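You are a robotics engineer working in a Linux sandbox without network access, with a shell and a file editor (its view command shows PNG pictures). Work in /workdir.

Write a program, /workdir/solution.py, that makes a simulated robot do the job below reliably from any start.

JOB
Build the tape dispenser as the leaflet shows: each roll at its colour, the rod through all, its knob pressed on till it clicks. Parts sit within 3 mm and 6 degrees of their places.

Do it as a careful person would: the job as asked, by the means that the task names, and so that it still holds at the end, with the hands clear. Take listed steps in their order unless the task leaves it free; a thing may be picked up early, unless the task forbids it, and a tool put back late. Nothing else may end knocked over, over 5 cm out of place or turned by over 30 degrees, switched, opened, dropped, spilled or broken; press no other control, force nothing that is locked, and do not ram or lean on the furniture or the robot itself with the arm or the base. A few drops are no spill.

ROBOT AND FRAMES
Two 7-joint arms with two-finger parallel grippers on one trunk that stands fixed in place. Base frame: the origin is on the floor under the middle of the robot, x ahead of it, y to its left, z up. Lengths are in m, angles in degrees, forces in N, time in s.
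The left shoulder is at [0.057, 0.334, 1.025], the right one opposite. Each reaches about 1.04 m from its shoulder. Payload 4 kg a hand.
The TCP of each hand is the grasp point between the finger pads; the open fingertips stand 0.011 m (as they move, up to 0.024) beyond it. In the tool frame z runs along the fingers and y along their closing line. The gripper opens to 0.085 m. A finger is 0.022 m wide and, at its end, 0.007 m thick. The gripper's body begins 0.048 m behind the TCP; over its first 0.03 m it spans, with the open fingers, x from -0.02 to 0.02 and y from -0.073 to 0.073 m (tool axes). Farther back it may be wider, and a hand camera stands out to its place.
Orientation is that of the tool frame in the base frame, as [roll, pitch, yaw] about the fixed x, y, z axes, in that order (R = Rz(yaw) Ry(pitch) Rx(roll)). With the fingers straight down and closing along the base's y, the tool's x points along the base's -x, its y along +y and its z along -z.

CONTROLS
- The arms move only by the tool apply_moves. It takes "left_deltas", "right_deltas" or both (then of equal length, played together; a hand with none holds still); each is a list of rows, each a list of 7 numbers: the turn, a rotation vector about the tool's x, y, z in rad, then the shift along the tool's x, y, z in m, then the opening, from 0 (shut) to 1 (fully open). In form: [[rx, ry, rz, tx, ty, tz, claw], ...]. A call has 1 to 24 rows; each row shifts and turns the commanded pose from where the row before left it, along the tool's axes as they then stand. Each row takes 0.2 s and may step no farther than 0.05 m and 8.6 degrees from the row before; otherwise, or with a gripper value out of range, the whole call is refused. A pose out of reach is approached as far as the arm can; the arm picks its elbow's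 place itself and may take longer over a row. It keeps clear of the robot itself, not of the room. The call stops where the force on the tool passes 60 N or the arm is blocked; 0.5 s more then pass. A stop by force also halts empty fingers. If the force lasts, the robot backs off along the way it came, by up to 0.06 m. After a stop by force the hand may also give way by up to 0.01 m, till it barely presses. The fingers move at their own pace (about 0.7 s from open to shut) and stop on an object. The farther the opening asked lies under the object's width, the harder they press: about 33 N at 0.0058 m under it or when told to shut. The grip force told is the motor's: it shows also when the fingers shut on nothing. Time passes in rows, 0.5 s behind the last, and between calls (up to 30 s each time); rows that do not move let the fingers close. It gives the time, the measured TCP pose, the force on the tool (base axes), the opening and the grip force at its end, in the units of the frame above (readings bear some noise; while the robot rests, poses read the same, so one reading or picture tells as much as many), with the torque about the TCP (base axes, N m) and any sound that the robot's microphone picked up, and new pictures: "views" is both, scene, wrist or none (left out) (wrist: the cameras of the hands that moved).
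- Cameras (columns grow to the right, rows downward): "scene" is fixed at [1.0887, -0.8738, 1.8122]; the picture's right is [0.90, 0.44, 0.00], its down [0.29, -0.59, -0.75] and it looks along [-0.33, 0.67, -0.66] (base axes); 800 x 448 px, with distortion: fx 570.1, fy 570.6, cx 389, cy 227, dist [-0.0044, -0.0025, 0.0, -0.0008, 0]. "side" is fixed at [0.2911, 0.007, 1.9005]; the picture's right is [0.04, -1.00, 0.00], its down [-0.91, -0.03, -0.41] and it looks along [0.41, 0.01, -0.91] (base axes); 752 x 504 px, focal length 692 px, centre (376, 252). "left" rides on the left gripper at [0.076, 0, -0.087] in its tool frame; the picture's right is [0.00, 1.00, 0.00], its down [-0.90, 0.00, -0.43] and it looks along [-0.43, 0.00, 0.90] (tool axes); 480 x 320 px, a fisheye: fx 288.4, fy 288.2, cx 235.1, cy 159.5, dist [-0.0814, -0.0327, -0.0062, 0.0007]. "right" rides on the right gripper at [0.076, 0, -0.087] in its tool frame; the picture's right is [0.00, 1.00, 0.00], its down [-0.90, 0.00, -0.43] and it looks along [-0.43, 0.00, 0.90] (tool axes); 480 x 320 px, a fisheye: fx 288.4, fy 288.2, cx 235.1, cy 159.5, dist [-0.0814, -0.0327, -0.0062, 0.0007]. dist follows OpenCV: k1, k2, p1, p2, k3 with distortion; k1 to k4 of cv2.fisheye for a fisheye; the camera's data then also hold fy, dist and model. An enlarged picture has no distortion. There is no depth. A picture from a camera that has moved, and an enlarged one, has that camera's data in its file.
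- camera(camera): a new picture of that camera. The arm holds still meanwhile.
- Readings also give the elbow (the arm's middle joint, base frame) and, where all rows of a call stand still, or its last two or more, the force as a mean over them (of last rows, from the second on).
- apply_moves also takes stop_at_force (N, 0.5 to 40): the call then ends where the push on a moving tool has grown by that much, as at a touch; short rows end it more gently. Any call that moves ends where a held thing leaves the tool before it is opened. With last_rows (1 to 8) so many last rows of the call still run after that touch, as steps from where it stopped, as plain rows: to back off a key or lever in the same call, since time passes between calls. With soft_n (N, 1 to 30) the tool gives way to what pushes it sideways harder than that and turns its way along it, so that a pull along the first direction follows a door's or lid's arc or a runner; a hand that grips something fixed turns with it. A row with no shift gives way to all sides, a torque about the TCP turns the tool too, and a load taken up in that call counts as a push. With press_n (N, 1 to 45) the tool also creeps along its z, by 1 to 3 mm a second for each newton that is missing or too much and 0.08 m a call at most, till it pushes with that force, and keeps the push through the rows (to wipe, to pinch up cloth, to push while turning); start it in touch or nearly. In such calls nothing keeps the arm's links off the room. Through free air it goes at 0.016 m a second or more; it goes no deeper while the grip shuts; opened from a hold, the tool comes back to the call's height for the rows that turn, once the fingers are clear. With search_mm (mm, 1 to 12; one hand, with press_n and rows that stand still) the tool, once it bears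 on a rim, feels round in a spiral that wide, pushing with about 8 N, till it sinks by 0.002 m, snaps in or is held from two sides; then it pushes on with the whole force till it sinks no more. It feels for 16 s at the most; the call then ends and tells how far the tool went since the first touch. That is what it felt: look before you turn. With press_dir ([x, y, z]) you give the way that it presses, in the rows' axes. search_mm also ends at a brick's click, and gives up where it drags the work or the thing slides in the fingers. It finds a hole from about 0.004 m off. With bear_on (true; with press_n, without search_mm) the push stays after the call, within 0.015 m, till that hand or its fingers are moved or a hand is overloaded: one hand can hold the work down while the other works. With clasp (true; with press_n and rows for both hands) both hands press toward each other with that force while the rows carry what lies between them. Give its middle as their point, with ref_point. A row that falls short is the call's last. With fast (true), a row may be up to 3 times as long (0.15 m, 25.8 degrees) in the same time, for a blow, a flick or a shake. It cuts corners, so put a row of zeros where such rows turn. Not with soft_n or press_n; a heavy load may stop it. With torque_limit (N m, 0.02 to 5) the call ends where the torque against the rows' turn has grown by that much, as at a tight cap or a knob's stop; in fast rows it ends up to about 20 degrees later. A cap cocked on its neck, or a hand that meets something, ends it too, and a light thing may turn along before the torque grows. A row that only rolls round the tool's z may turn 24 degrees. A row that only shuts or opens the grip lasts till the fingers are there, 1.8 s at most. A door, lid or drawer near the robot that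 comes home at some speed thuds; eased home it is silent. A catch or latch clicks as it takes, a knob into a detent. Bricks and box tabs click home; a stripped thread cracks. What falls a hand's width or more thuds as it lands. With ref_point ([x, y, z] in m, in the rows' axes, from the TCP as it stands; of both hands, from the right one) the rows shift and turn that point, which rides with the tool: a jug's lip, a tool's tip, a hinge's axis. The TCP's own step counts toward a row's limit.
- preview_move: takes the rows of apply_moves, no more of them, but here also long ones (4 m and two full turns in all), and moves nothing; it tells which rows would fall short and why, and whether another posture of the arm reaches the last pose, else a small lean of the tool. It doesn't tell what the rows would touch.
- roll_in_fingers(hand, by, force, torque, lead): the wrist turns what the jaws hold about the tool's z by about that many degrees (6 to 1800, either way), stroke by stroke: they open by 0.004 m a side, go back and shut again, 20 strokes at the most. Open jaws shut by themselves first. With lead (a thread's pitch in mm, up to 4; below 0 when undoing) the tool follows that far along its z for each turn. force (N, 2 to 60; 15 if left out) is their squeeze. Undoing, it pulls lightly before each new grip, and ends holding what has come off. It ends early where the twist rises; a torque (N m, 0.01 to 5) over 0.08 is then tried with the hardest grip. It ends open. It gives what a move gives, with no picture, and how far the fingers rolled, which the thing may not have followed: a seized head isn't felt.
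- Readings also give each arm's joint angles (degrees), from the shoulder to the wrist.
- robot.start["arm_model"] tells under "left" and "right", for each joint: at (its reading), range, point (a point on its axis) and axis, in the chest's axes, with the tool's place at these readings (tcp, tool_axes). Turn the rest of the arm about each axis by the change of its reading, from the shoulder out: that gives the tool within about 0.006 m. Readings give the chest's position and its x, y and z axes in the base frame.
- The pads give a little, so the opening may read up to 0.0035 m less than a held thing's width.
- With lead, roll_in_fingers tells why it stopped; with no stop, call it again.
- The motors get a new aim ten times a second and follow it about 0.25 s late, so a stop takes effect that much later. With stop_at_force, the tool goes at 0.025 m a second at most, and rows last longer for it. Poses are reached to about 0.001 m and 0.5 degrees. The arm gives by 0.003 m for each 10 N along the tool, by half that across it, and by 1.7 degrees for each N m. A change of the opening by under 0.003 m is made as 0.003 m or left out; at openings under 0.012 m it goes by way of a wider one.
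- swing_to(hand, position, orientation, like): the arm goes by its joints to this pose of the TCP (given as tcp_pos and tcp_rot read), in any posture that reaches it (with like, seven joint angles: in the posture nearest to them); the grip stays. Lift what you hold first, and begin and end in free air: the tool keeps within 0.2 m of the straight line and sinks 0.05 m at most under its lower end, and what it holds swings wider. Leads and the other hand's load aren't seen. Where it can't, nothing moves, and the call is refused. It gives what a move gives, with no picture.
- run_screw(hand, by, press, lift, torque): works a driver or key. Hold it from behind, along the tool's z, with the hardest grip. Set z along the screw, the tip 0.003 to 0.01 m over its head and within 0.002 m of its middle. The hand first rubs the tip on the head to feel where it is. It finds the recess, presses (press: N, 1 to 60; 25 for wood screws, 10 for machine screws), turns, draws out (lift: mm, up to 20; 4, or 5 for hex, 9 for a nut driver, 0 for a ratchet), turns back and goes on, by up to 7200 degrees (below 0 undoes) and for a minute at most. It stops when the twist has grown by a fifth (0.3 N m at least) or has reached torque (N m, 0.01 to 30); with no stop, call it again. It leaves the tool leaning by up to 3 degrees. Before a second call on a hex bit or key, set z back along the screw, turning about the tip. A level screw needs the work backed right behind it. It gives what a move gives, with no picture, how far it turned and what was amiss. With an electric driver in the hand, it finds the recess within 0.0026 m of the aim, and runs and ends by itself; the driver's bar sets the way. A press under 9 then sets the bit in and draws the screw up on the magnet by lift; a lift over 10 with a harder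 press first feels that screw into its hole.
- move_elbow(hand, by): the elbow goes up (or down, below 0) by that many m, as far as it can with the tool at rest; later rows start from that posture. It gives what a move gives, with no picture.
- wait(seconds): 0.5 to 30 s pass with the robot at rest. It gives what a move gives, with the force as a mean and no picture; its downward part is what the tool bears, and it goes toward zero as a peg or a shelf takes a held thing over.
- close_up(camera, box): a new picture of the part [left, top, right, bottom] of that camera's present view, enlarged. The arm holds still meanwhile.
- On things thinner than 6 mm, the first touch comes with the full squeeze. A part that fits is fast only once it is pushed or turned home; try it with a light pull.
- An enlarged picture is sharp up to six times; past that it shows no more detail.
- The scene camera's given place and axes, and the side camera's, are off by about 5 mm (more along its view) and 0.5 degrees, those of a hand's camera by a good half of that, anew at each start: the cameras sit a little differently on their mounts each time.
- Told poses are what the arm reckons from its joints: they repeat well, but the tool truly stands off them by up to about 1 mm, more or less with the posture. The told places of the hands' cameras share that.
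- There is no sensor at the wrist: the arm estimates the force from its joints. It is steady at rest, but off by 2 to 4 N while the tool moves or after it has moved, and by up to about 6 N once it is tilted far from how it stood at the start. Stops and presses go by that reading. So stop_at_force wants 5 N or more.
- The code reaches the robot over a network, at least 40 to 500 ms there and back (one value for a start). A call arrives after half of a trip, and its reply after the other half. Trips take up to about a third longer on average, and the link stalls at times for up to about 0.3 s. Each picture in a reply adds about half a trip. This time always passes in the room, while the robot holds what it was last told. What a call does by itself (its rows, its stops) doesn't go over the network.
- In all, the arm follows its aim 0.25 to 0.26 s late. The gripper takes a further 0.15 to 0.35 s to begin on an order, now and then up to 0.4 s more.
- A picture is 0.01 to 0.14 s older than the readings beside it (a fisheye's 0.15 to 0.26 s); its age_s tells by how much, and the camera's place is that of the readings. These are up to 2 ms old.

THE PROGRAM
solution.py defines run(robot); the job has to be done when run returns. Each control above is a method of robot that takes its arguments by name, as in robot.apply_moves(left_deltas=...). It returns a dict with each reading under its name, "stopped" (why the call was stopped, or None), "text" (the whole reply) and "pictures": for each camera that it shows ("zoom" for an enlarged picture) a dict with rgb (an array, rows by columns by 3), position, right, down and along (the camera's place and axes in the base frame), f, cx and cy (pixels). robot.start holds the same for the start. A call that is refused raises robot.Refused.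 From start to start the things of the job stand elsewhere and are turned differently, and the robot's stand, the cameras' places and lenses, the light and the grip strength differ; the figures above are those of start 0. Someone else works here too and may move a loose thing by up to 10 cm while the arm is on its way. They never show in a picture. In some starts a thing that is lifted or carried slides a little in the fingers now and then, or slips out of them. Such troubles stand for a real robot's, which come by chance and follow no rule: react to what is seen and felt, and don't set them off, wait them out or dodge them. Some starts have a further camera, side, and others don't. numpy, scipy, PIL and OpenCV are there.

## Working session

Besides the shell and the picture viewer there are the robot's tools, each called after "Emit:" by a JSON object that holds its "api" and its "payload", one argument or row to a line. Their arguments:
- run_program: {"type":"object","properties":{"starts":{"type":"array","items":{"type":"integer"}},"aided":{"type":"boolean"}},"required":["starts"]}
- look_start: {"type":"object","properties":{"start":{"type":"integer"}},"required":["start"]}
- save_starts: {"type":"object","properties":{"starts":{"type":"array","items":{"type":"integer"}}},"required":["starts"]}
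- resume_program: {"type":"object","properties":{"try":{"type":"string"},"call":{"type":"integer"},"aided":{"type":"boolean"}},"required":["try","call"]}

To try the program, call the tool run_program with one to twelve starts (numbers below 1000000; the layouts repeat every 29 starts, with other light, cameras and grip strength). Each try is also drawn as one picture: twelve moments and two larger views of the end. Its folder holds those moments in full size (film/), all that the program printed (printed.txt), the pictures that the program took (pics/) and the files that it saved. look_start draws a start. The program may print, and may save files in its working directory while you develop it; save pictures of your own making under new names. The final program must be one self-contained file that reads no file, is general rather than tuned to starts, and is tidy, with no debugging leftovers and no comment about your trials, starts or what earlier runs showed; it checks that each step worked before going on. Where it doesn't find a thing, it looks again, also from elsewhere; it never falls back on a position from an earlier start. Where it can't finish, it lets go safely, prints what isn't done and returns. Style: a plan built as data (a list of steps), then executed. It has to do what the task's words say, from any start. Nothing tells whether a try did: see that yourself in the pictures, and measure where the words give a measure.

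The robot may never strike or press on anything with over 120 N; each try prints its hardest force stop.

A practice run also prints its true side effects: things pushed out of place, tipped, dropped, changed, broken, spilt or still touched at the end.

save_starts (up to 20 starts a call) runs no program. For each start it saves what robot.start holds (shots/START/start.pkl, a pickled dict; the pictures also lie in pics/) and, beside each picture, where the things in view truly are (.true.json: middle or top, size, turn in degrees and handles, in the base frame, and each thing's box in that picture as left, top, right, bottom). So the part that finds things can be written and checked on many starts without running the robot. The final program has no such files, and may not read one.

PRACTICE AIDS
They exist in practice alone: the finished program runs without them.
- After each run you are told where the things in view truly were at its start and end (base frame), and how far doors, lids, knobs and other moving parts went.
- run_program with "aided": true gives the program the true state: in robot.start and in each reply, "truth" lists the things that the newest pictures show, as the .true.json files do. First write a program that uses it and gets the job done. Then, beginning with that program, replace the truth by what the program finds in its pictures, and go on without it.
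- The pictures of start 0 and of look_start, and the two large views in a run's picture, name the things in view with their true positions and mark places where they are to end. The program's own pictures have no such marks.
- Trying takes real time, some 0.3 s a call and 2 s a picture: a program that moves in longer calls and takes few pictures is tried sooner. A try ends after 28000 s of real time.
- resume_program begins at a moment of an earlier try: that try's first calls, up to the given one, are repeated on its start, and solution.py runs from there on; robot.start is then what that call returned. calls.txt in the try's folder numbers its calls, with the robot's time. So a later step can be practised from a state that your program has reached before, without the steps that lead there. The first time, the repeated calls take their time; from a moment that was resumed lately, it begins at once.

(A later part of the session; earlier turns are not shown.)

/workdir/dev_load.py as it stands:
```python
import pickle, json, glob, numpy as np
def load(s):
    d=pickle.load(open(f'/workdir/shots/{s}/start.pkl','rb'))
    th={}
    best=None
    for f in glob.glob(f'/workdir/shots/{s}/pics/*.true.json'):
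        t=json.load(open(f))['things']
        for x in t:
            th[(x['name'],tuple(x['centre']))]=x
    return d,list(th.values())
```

View /workdir/tmp/scenes0.jpg

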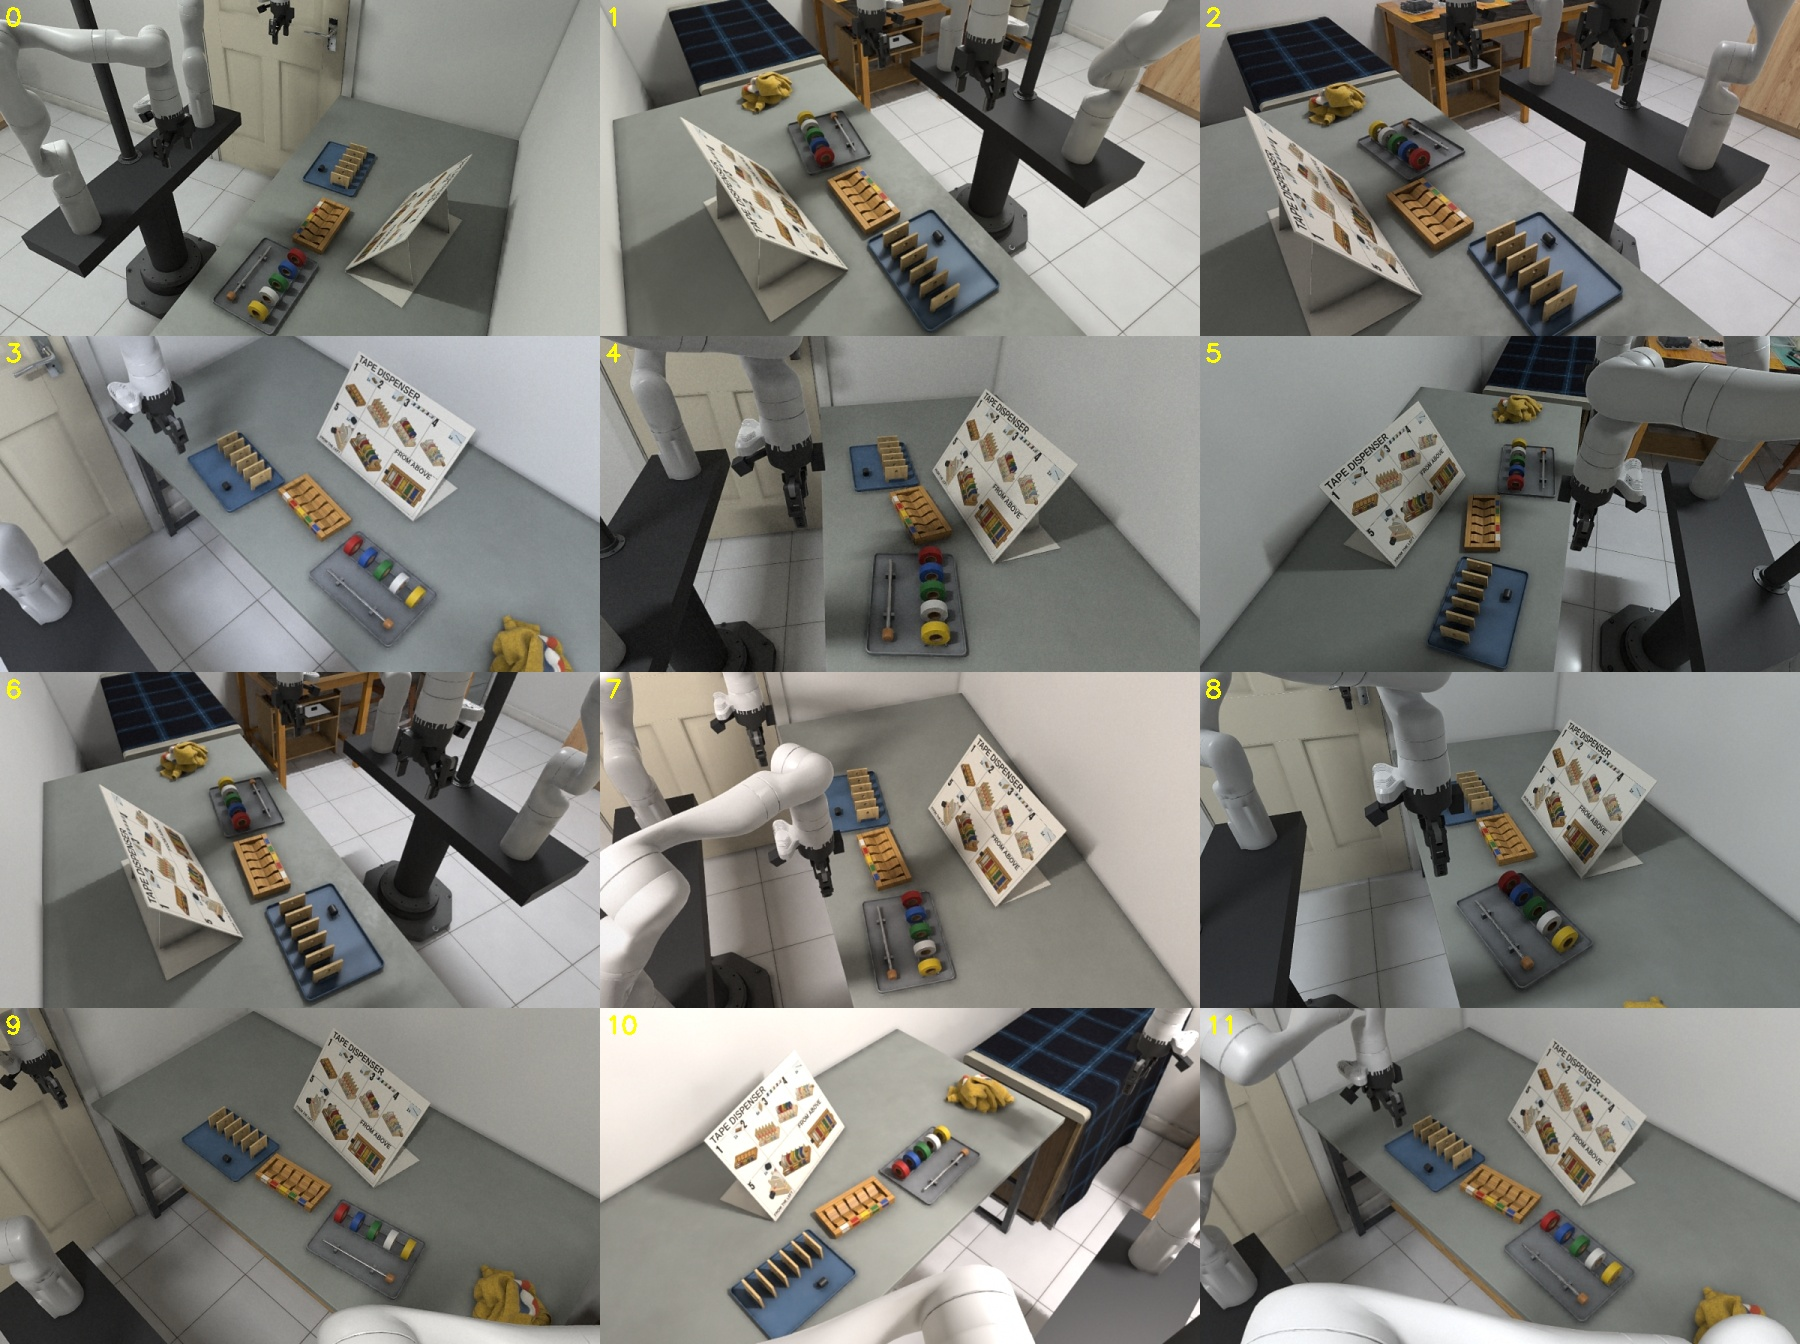

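```bash
cd /workdir; python3 -c "
from dev_load import *
for s in range(21,29):
    d,t=load(s)
    print(s,list(d['pictures']), [x for x in t if 'size' not in x][:1], [(x['name'],x['centre'],x.get('yaw')) for x in t if x['name'] in ('dispenser base','rod knob','steel rod')])
print([s for s in range(29) if 'side' not in load(s)[0]['pictures']])
"
```

```text
21 ['scene', 'right', 'left', 'side'] [] [('dispenser base', [0.717, 0.085, 0.752], -74.0), ('steel rod', [0.631, -0.205, 0.758], -170.0), ('rod knob', [0.633, 0.312, 0.755], 1.0)]
22 ['scene', 'right', 'left', 'side'] [] [('dispenser base', [0.709, 0.193, 0.752], -111.0), ('steel rod', [0.614, -0.086, 0.758], 179.0), ('rod knob', [0.644, 0.414, 0.755], 0.0)]
23 ['scene', 'right', 'left', 'side'] [] [('dispenser base', [0.721, 0.084, 0.752], -82.0), ('steel rod', [0.636, -0.22, 0.758], -163.0), ('rod knob', [0.637, 0.301, 0.755], 11.0)]
24 ['scene', 'right', 'left', 'side'] [] [('dispenser base', [0.713, 0.043, 0.752], -90.0), ('steel rod', [0.61, -0.239, 0.758], 178.0), ('rod knob', [0.614, 0.277, 0.755], -6.0)]
25 ['scene', 'right', 'left', 'side'] [{'name': 'yellow t-shirt', 'centre': [0.778, -0.456, 0.77], 'corners': [[0.827, -0.549, 0.741], [0.854, -0.358, 0.758], [0.756, -0.367, 0.813], [0.674, -0.528, 0.742]], 'top_z': 0.84, 'own_corners': [[0.767, -0.424, 0.749], [0.76, -0.45, 0.741], [0.692, -0.514, 0.741], [0.878, -0.429, 0.742]], 'lies_open': 0.21, 'neck': [0.795, -0.5, 0.742], 'box': [-35, 183, 0, 256]}] [('dispenser base', [0.702, 0.179, 0.752], -85.0), ('steel rod', [0.632, -0.092, 0.758], 177.0), ('rod knob', [0.594, 0.443, 0.755], -14.0)]
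26 ['scene', 'right', 'left', 'side'] [] [('dispenser base', [0.748, 0.005, 0.752], -87.0), ('steel rod', [0.608, -0.278, 0.758], -179.0), ('rod knob', [0.627, 0.212, 0.755], 0.0)]
27 ['scene', 'right', 'left', 'side'] [{'name': 'yellow t-shirt', 'centre': [0.778, -0.556, 0.77], 'corners': [[0.827, -0.649, 0.741], [0.854, -0.458, 0.758], [0.756, -0.467, 0.813], [0.674, -0.628, 0.742]], 'top_z': 0.84, 'own_corners': [[0.767, -0.524, 0.749], [0.76, -0.55, 0.741], [0.692, -0.614, 0.741], [0.878, -0.529, 0.742]], 'lies_open': 0.21, 'neck': [0.795, -0.6, 0.742], 'box': [-27, 179, 11, 245]}] [('dispenser base', [0.74, 0.104, 0.752], -87.0), ('steel rod', [0.634, -0.196, 0.758], -174.0), ('rod knob', [0.643, 0.314, 0.755], 0.0)]
28 ['scene', 'right', 'left', 'side'] [] [('dispenser base', [0.763, 0.094, 0.752], -102.0), ('steel rod', [0.628, -0.173, 0.758], 177.0), ('rod knob', [0.635, 0.308, 0.755], 1.0)]
[]
```

```bash
cd /workdir; python3 -c "
from dev_load import *
import cv2
for k in range(0,29,15):
    ims=[]
    for s in range(k,k+15):
        if s<29:
            d,t=load(s)
            p=d['pictures']['side']; print(s,p['rgb'].shape,p['position'],p['f'],p.get('model'))
            im=cv2.resize(p['rgb'],(600,400),interpolation=cv2.INTER_AREA).copy()
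            cv2.putText(im,str(s),(5,25),0,0.8,(255,255,0),2)
        else: im=np.zeros((400,600,3),np.uint8)
        ims.append(im)
    M=np.vstack([np.hstack(ims[i:i+3]) for i in range(0,15,3)])
    cv2.imwrite(f'tmp/sides{k}.jpg',M[...,::-1])
"
```

```text
0 (504, 752, 3) [0.2911 0.007  1.9005] 692.4 None
1 (504, 752, 3) [0.4116 0.1063 1.7765] 642.0 None
2 (504, 752, 3) [ 0.4614 -0.1433  1.7392] 598.6 None
3 (504, 752, 3) [0.4521 0.2552 1.9203] 673.4 None
4 (504, 752, 3) [ 0.386  -0.0341  1.92  ] 692.4 None
5 (504, 752, 3) [0.4008 0.2705 2.0802] 692.4 None
6 (504, 752, 3) [0.3973 0.0108 1.7673] 643.6 None
7 (504, 752, 3) [0.4128 0.1919 1.7566] 570.5 None
8 (504, 752, 3) [0.694  0.3201 1.928 ] 573.4 None
9 (504, 752, 3) [0.3991 0.2845 2.0413] 692.4 None
10 (504, 752, 3) [ 0.264  -0.0711  2.0056] 692.4 None
11 (504, 752, 3) [0.4293 0.2061 1.9279] 655.2 None
12 (504, 752, 3) [ 0.334  -0.0722  1.8622] 692.4 None
13 (504, 752, 3) [ 0.3248 -0.278   2.1074] 692.4 None
14 (504, 752, 3) [ 0.435  -0.0099  1.7862] 692.4 None
15 (504, 752, 3) [ 0.3062 -0.0407  1.931 ] 692.4 None
16 (504, 752, 3) [0.1744 0.3984 2.1955] 692.4 None
17 (504, 752, 3) [ 0.4093 -0.2095  1.8956] 597.1 None
18 (504, 752, 3) [ 0.2146 -0.0567  1.8894] 692.4 None
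19 (504, 752, 3) [ 0.451  -0.1391  1.8811] 692.4 None
20 (504, 752, 3) [0.657  0.1329 1.976 ] 442.7 None
21 (504, 752, 3) [0.1536 0.4213 2.181 ] 692.4 None
22 (504, 752, 3) [0.428  0.1712 1.7504] 668.4 None
23 (504, 752, 3) [0.4849 0.1176 1.7939] 692.4 None
24 (504, 752, 3) [0.2596 0.6847 1.8965] 692.4 None
25 (504, 752, 3) [ 0.3077 -0.2605  2.2709] 692.4 None
26 (504, 752, 3) [ 0.527  -0.1562  1.9573] 610.5 None
27 (504, 752, 3) [0.6066 0.0064 1.9656] 594.6 None
28 (504, 752, 3) [0.4434 0.1176 1.7446] 692.4 None
```

View /workdir/tmp/sides0.jpg

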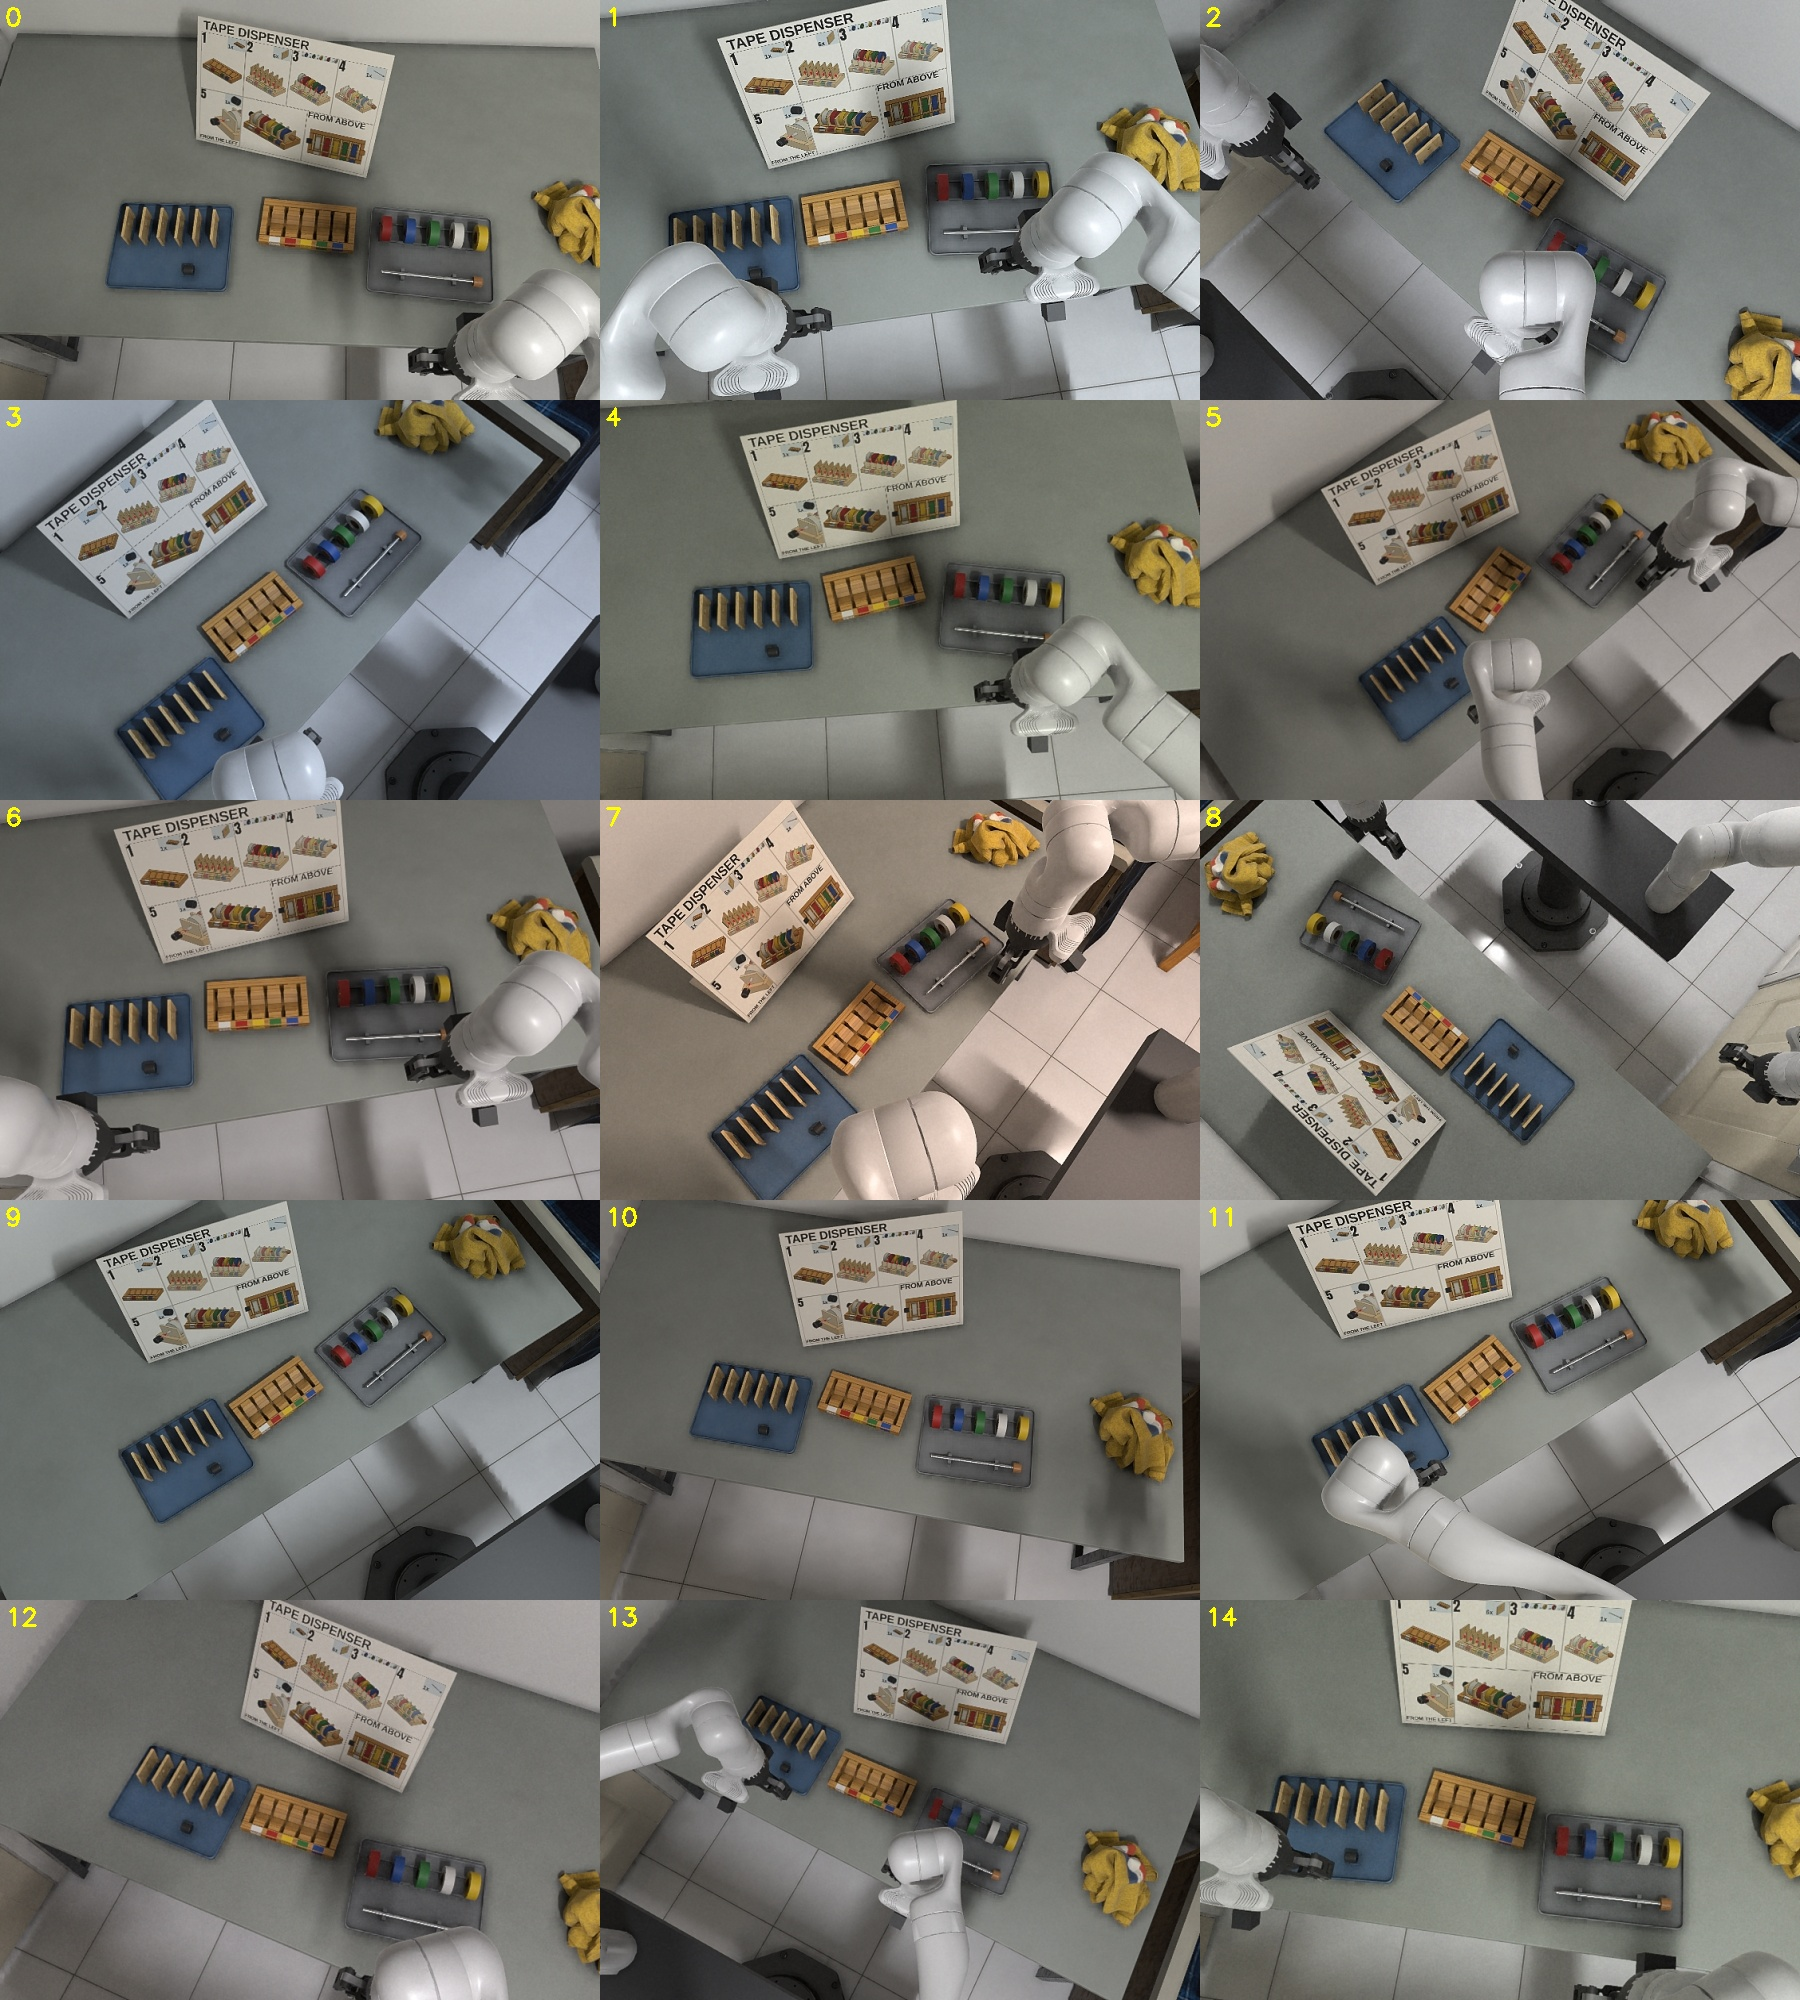

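```bash
cd /workdir; cat > solution.py <<'E'
import numpy as np, cv2
def run(robot):
    boxes={'leaf':[240,10,500,230],'leaf_a':[245,15,375,125],'leaf_b':[365,45,495,155],'leaf_c':[240,105,370,205],'leaf_d':[355,125,475,225],
           'base':[315,240,455,330],'parts':[130,250,300,370],'rolls':[455,255,625,390]}
    for n,b in boxes.items():
        r=robot.close_up(camera='side',box=b)
        p=r['pictures']['zoom']
        print(n,r['text'],{k:(v if k!='rgb' else v.shape) for k,v in p.items()})
        cv2.imwrite(f'z_{n}.png',p['rgb'][...,::-1])
    for n,b in {'sbase':[380,255,480,345],'sparts':[410,180,510,260],'srolls':[280,310,430,445]}.items():
        r=robot.close_up(camera='scene',box=b)
        p=r['pictures']['zoom']
        print(n,{k:(v if k!='rgb' else v.shape) for k,v in p.items()})
        cv2.imwrite(f'z_{n}.png',p['rgb'][...,::-1])
    print(robot.start.get('truth'))
    print([x for x in dir(robot) if not x.startswith('_')])
E
```

```text
(no output)
```

Emit:
{"api": "run_program", "payload": {
  "starts": [0],
  "aided": true
}}

```text
start 0: the program ran to its end; ended at 4 s after 11 calls; force stops 0; side effects: none; picture: runs/003_start0/film.png
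truly, at the start (base frame, m): dispenser base middle [0.756, 0.01, 0.752], turned -94.0 degrees; partition middle [0.735, 0.405, 0.771], turned -90.0 degrees; partition middle [0.735, 0.367, 0.771], turned -90.0 degrees; partition middle [0.735, 0.329, 0.771], turned -90.0 degrees; partition middle [0.735, 0.291, 0.771], turned -90.0 degrees; partition middle [0.735, 0.253, 0.771], turned -90.0 degrees; partition middle [0.735, 0.215, 0.771], turned -90.0 degrees; satin roll middle [0.736, -0.313, 0.772], turned -94.0 degrees; satin roll middle [0.748, -0.16, 0.772], turned -94.0 degrees; satin roll middle [0.732, -0.364, 0.772], turned -94.0 degrees; satin roll middle [0.74, -0.262, 0.772], turned -94.0 degrees; satin roll middle [0.744, -0.211, 0.772], turned -94.0 degrees; steel rod middle [0.645, -0.256, 0.758], turned 176.0 degrees; rod knob middle [0.643, 0.264, 0.755], turned 0.0 degrees; satin roll tray middle [0.701, -0.259, 0.749], turned -94.0 degrees
truly, at the end (base frame, m): dispenser base middle [0.756, 0.01, 0.752], turned -94.0 degrees; partition middle [0.735, 0.405, 0.771], turned -90.0 degrees; partition middle [0.735, 0.367, 0.771], turned -90.0 degrees; partition middle [0.735, 0.329, 0.771], turned -90.0 degrees; partition middle [0.735, 0.291, 0.771], turned -90.0 degrees; partition middle [0.735, 0.253, 0.771], turned -90.0 degrees; partition middle [0.735, 0.215, 0.771], turned -90.0 degrees; satin roll middle [0.736, -0.313, 0.772], turned -94.0 degrees; satin roll middle [0.748, -0.16, 0.772], turned -94.0 degrees; satin roll middle [0.732, -0.364, 0.772], turned -94.0 degrees; satin roll middle [0.74, -0.262, 0.772], turned -94.0 degrees; satin roll middle [0.744, -0.211, 0.772], turned -94.0 degrees; steel rod middle [0.645, -0.256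, 0.758], turned 176.0 degrees; rod knob middle [0.643, 0.264, 0.755], turned 0.0 degrees; satin roll tray middle [0.701, -0.259, 0.749], turned -94.0 degrees
3]), 'f': 3190.9, 'cx': 2.3, 'cy': 263.1, 'age_s': 0.028, 'rgb': (448, 800, 3)}
srolls {'position': array([ 1.0887, -0.8738,  1.8122]), 'right': array([0.8982, 0.4395, 0.    ]), 'down': array([ 0.2907, -0.594 , -0.7501]), 'along': array([-0.3297,  0.6738, -0.6613]), 'f': 1890.9, 'cx': 512.5, 'cy': -275.3, 'age_s': 0.027, 'rgb': (448, 800, 3)}
[{'name': 'dispenser base', 'centre': [0.756, 0.01, 0.752], 'size': [0.208, 0.104, 0.024], 'yaw': -94.0, 'tilt': 0, 'foot_top_z': [0.74, 0.764]}, {'name': 'partition', 'centre': [0.735, 0.405, 0.771], 'size': [0.006, 0.07, 0.054], 'yaw': -90.0, 'tilt': 0, 'foot_top_z': [0.744, 0.798]}, {'name': 'partition', 'centre': [0.735, 0.367, 0.771], 'size': [0.006, 0.07, 0.054], 'yaw': -90.0, 'tilt': 0, 'foot_top_z': [0.744, 0.798]}, {'name': 'partition', 'centre': [0.735, 0.329, 0.771], 'size': [0.006, 0.07, 0.054], 'yaw': -90.0, 'tilt': 0, 'foot_top_z': [0.744, 0.798]}, {'name': 'partition', 'centre': [0.735, 0.291, 0.771], 'size': [0.006, 0.07, 0.054], 'yaw': -90.0, 'tilt': 0, 'foot_top_z': [0.744, 0.798]}, {'name': 'partition', 'centre': [0.735, 0.253, 0.771], 'size': [0.006, 0.07, 0.054], 'yaw': -90.0, 'tilt': 0, 'foot_top_z': [0.744, 0.798]}, {'name': 'partition', 'centre': [0.735, 0.215, 0.771], 'size': [0.006, 0.07, 0.054], 'yaw': -90.0, 'tilt': 0, 'foot_top_z': [0.744, 0.798]}, {'name': 'satin roll', 'centre': [0.736, -0.313, 0.772], 'size': [0.02, 0.056, 0.056], 'yaw': -94.0, 'tilt': 3, 'foot_top_z': [0.743, 0.801]}, {'name': 'satin roll', 'centre': [0.748, -0.16, 0.772], 'size': [0.02, 0.056, 0.056], 'yaw': -94.0, 'tilt': 3, 'foot_top_z': [0.743, 0.801]}, {'name': 'satin roll',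 'centre': [0.732, -0.364, 0.772], 'size': [0.02, 0.056, 0.056], 'yaw': -94.0, 'tilt': 3, 'foot_top_z': [0.743, 0.801]}, {'name': 'satin roll', 'centre': [0.74, -0.262, 0.772], 'size': [0.02, 0.056, 0.056], 'yaw': -94.0, 'tilt': 3, 'foot_top_z': [0.743, 0.801]}, {'name': 'satin roll', 'centre': [0.744, -0.211, 0.772], 'size': [0.02, 0.056, 0.056], 'yaw': -94.0, 'tilt': 3, 'foot_top_z': [0.743, 0.801]}, {'name': 'steel rod', 'centre': [0.645, -0.256, 0.758], 'size': [0.022, 0.022, 0.214], 'yaw': 176.0, 'tilt': 90, 'foot_top_z': [0.745, 0.771]}, {'name': 'rod knob', 'centre': [0.643, 0.264, 0.755], 'size': [0.022, 0.022, 0.022], 'yaw': 0.0, 'tilt': 90, 'foot_top_z': [0.743, 0.767]}, {'name': 'satin roll tray', 'centre': [0.701, -0.259, 0.749], 'size': [0.27, 0.2, 0.019], 'yaw': -94.0, 'tilt': 0, 'foot_top_z': [0.74, 0.759]}]
['Refused', 'start']
```

```bash
cd /workdir; ls -R runs/003_start0; head -c 2500 runs/003_start0/printed.txt; cat runs/003_start0/calls.txt
```

```text
runs/003_start0:
calls.txt
film
film.png
pics
printed.txt
solution.py
z_base.png
z_leaf.png
z_leaf_a.png
z_leaf_b.png
z_leaf_c.png
z_leaf_d.png
z_parts.png
z_rolls.png
z_sbase.png
z_sparts.png
z_srolls.png

runs/003_start0/film:
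00_0s.png
01_0s.png
02_0s.png
03_0s.png
04_0s.png
05_0s.png
06_4s.png
07_4s.png
08_4s.png
09_4s.png
10_4s.png
11_4s.png

runs/003_start0/pics:
000_left.json
000_left.png
000_right.json
000_right.png
000_scene.json
000_scene.png
000_side.json
000_side.png
001_zoom.json
001_zoom.png
002_zoom.json
002_zoom.png
003_zoom.json
003_zoom.png
004_zoom.json
004_zoom.png
005_zoom.json
005_zoom.png
006_zoom.json
006_zoom.png
007_zoom.json
007_zoom.png
008_zoom.json
008_zoom.png
009_zoom.json
009_zoom.png
010_zoom.json
010_zoom.png
011_zoom.json
011_zoom.png
leaf 2.29 times; it has an f, cx and cy of its own {'position': array([0.2911, 0.007 , 1.9005]), 'right': array([ 0.0352, -0.9994,  0.    ]), 'down': array([-0.9095, -0.0321, -0.4145]), 'along': array([ 0.4142,  0.0146, -0.9101]), 'f': 1586.1, 'cx': 389.7, 'cy': 554.4, 'age_s': 0.019, 'rgb': (504, 752, 3)}
leaf_a 4.58 times; it has an f, cx and cy of its own {'position': array([0.2911, 0.007 , 1.9005]), 'right': array([ 0.0352, -0.9994,  0.    ]), 'down': array([-0.9095, -0.0321, -0.4145]), 'along': array([ 0.4142,  0.0146, -0.9101]), 'f': 3172.3, 'cx': 678.4, 'cy': 1085.9, 'age_s': 0.041, 'rgb': (504, 752, 3)}
leaf_b 4.58 times; it has an f, cx and cy of its own {'position': array([0.2911, 0.007 , 1.9005]), 'right': array([ 0.0352, -0.9994,  0.    ]), 'down': array([-0.9095, -0.0321, -0.4145]), 'along': array([ 0.4142,  0.0146, -0.9101]), 'f': 3172.3, 'cx': 128.6, 'cy': 948.4, 'age_s': 0.019, 'rgb': (504, 752, 3)}
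leaf_c 5.04 times; it has an f, cx and cy of its own {'position': array([0.2911, 0.007 , 1.9005]), 'right': array([ 0.0352, -0.9994,  0.    ]), 'down': array([-0.9095, -0.0321, -0.4145]), 'along': array([ 0.4142,  0.0146, -0.9101]), 'f': 3489.5, 'cx': 733.8, 'cy': 740.9, 'age_s': 0.018, 'rgb': (504, 752, 3)}
leaf_d 5.04 times; it has an f, cx and cy of its own {'position': array([0.2911, 0.007 , 1.9005]), 'right': array([ 0.0352, -0.9994,  0.    ]), 'down': array([-0.9095, -0.0321, -0.4145]), 'along': array([ 0.4142,  0.0146, -0.9101]), 'f': 3489.5, 'cx': 179.4, 'cy': 640.1, 'age_s': 0.026, 'rgb': (504, 752, 3)}
base 5.37 times; it has an f, cx and cy of its own {'position': array([0.2911, 0.007 , 1.9005]), 'right': array([ 0.0352, -0.9994,  0.    ]), 'down': array([-0.9095, -0.0321, -0.4145]), 'along': array([ 0.4142,  0.0146, -0.9101]), 'f': 3719.0, 'cx': 327.7, 'cy': 74.7, 'age_s': 0.015, 'rgb': (504, 752, 3)}
parts 4.20 times; it has an f, cx and cy of its own {'position': array([0.2911, 0.007 , 1.9005]), 'right': array([ 0.0352, -0.9994,  0.    ]), 'down': array([-0.9095, -0.0321, -0.4145]), 'along': array([ 0.4142,  0.0146, -0.9101]), 'f': 2907.9, 'cx': 1052.2, 'cy': 8.4, 'age_s': 0.037, 'rgb': (504, 752, 3)}
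rolls 3.73 times; it has an f, cx and cy of its own {'position': array([0.2911, 0.007 , 1.9005]), 'right': array([ 0.0352, -0.9994,  0.    ]), 'down': array([-0.9095, -0.0321, -0.4145]), 'along': array([ 0.4142,  0.0146, -0.9101]), 'f': 2584.8, 'cx': -236.3, 'cy': -11.2, 'age_s': 0.035, 'rgb': (504, 752, 3)}
sbase {'position': array([1 0.2 s close_up
2 0.6 s close_up
3 1.0 s close_up
4 1.4 s close_up
5 1.8 s close_up
6 2.2 s close_up
7 2.6 s close_up
8 3.0 s close_up
9 3.4 s close_up
10 3.8 s close_up
11 4.2 s close_up
```

View /workdir/runs/003_start0/film.png

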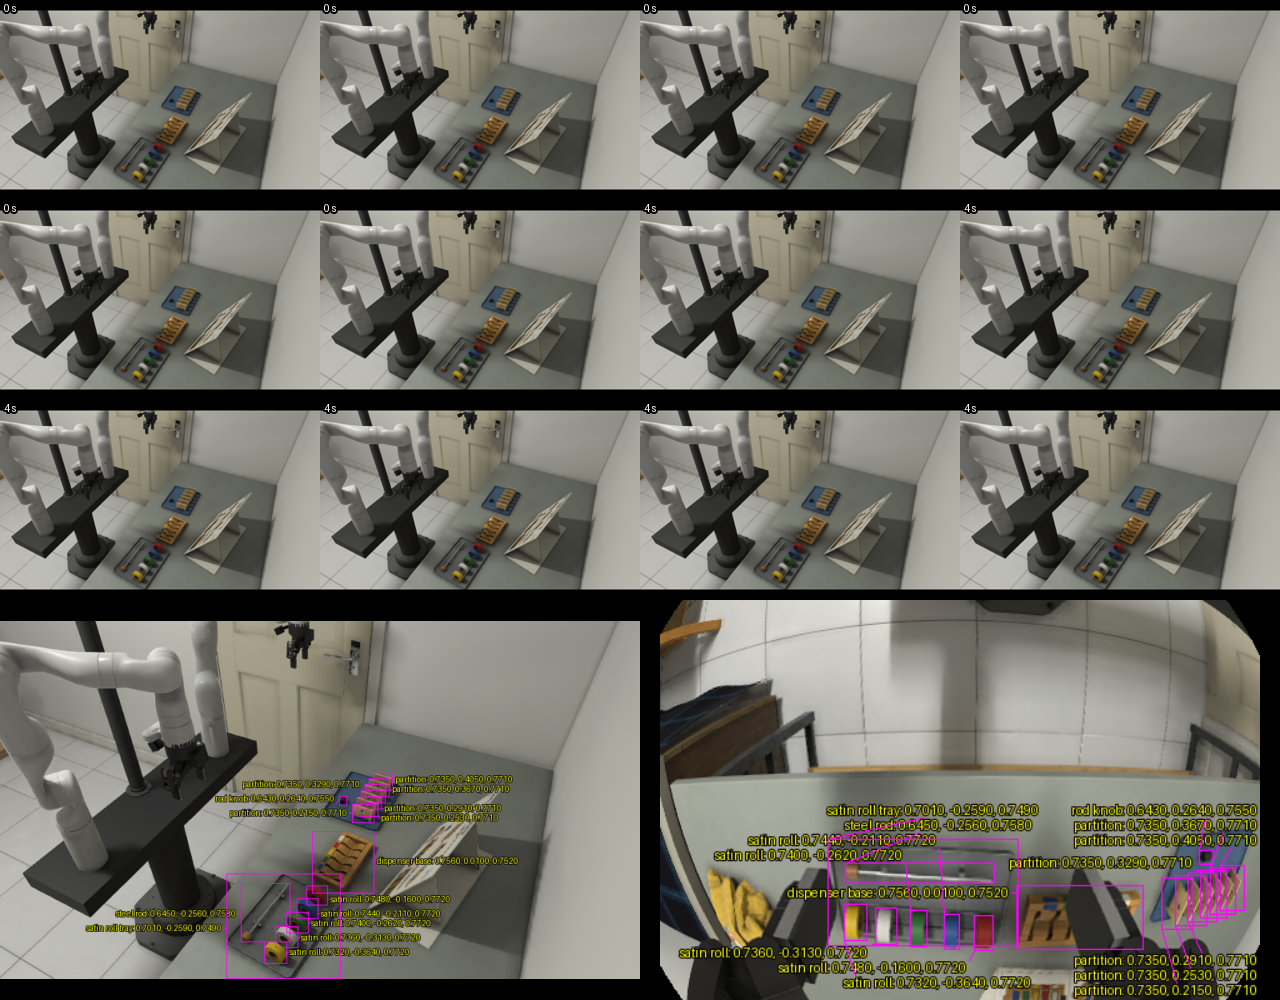

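```bash
cd /workdir; cat > mont.py <<'E'
import sys,cv2,numpy as np
out=sys.argv[1]; cols=int(sys.argv[2]); fs=sys.argv[3:]
ims=[cv2.imread(f) for f in fs]
h=max(i.shape[0] for i in ims); w=max(i.shape[1] for i in ims)
ims=[cv2.copyMakeBorder(i,0,h-i.shape[0],0,w-i.shape[1],0) for i in ims]
for i,f in zip(ims,fs): cv2.putText(i,f.split('/')[-1],(3,14),0,0.5,(0,255,255),1)
while len(ims)%cols: ims.append(np.zeros((h,w,3),np.uint8))
cv2.imwrite(out,np.vstack([np.hstack(ims[i:i+cols]) for i in range(0,len(ims),cols)]))
E
cd runs/003_start0; python3 ../../mont.py ../../tmp/a.png 2 z_leaf_[abcd].png;  python3 ../../mont.py ../../tmp/b.png 2 z_base.png z_sbase.png z_parts.png z_sparts.png z_rolls.png z_srolls.png
```

```text
(no output)
```

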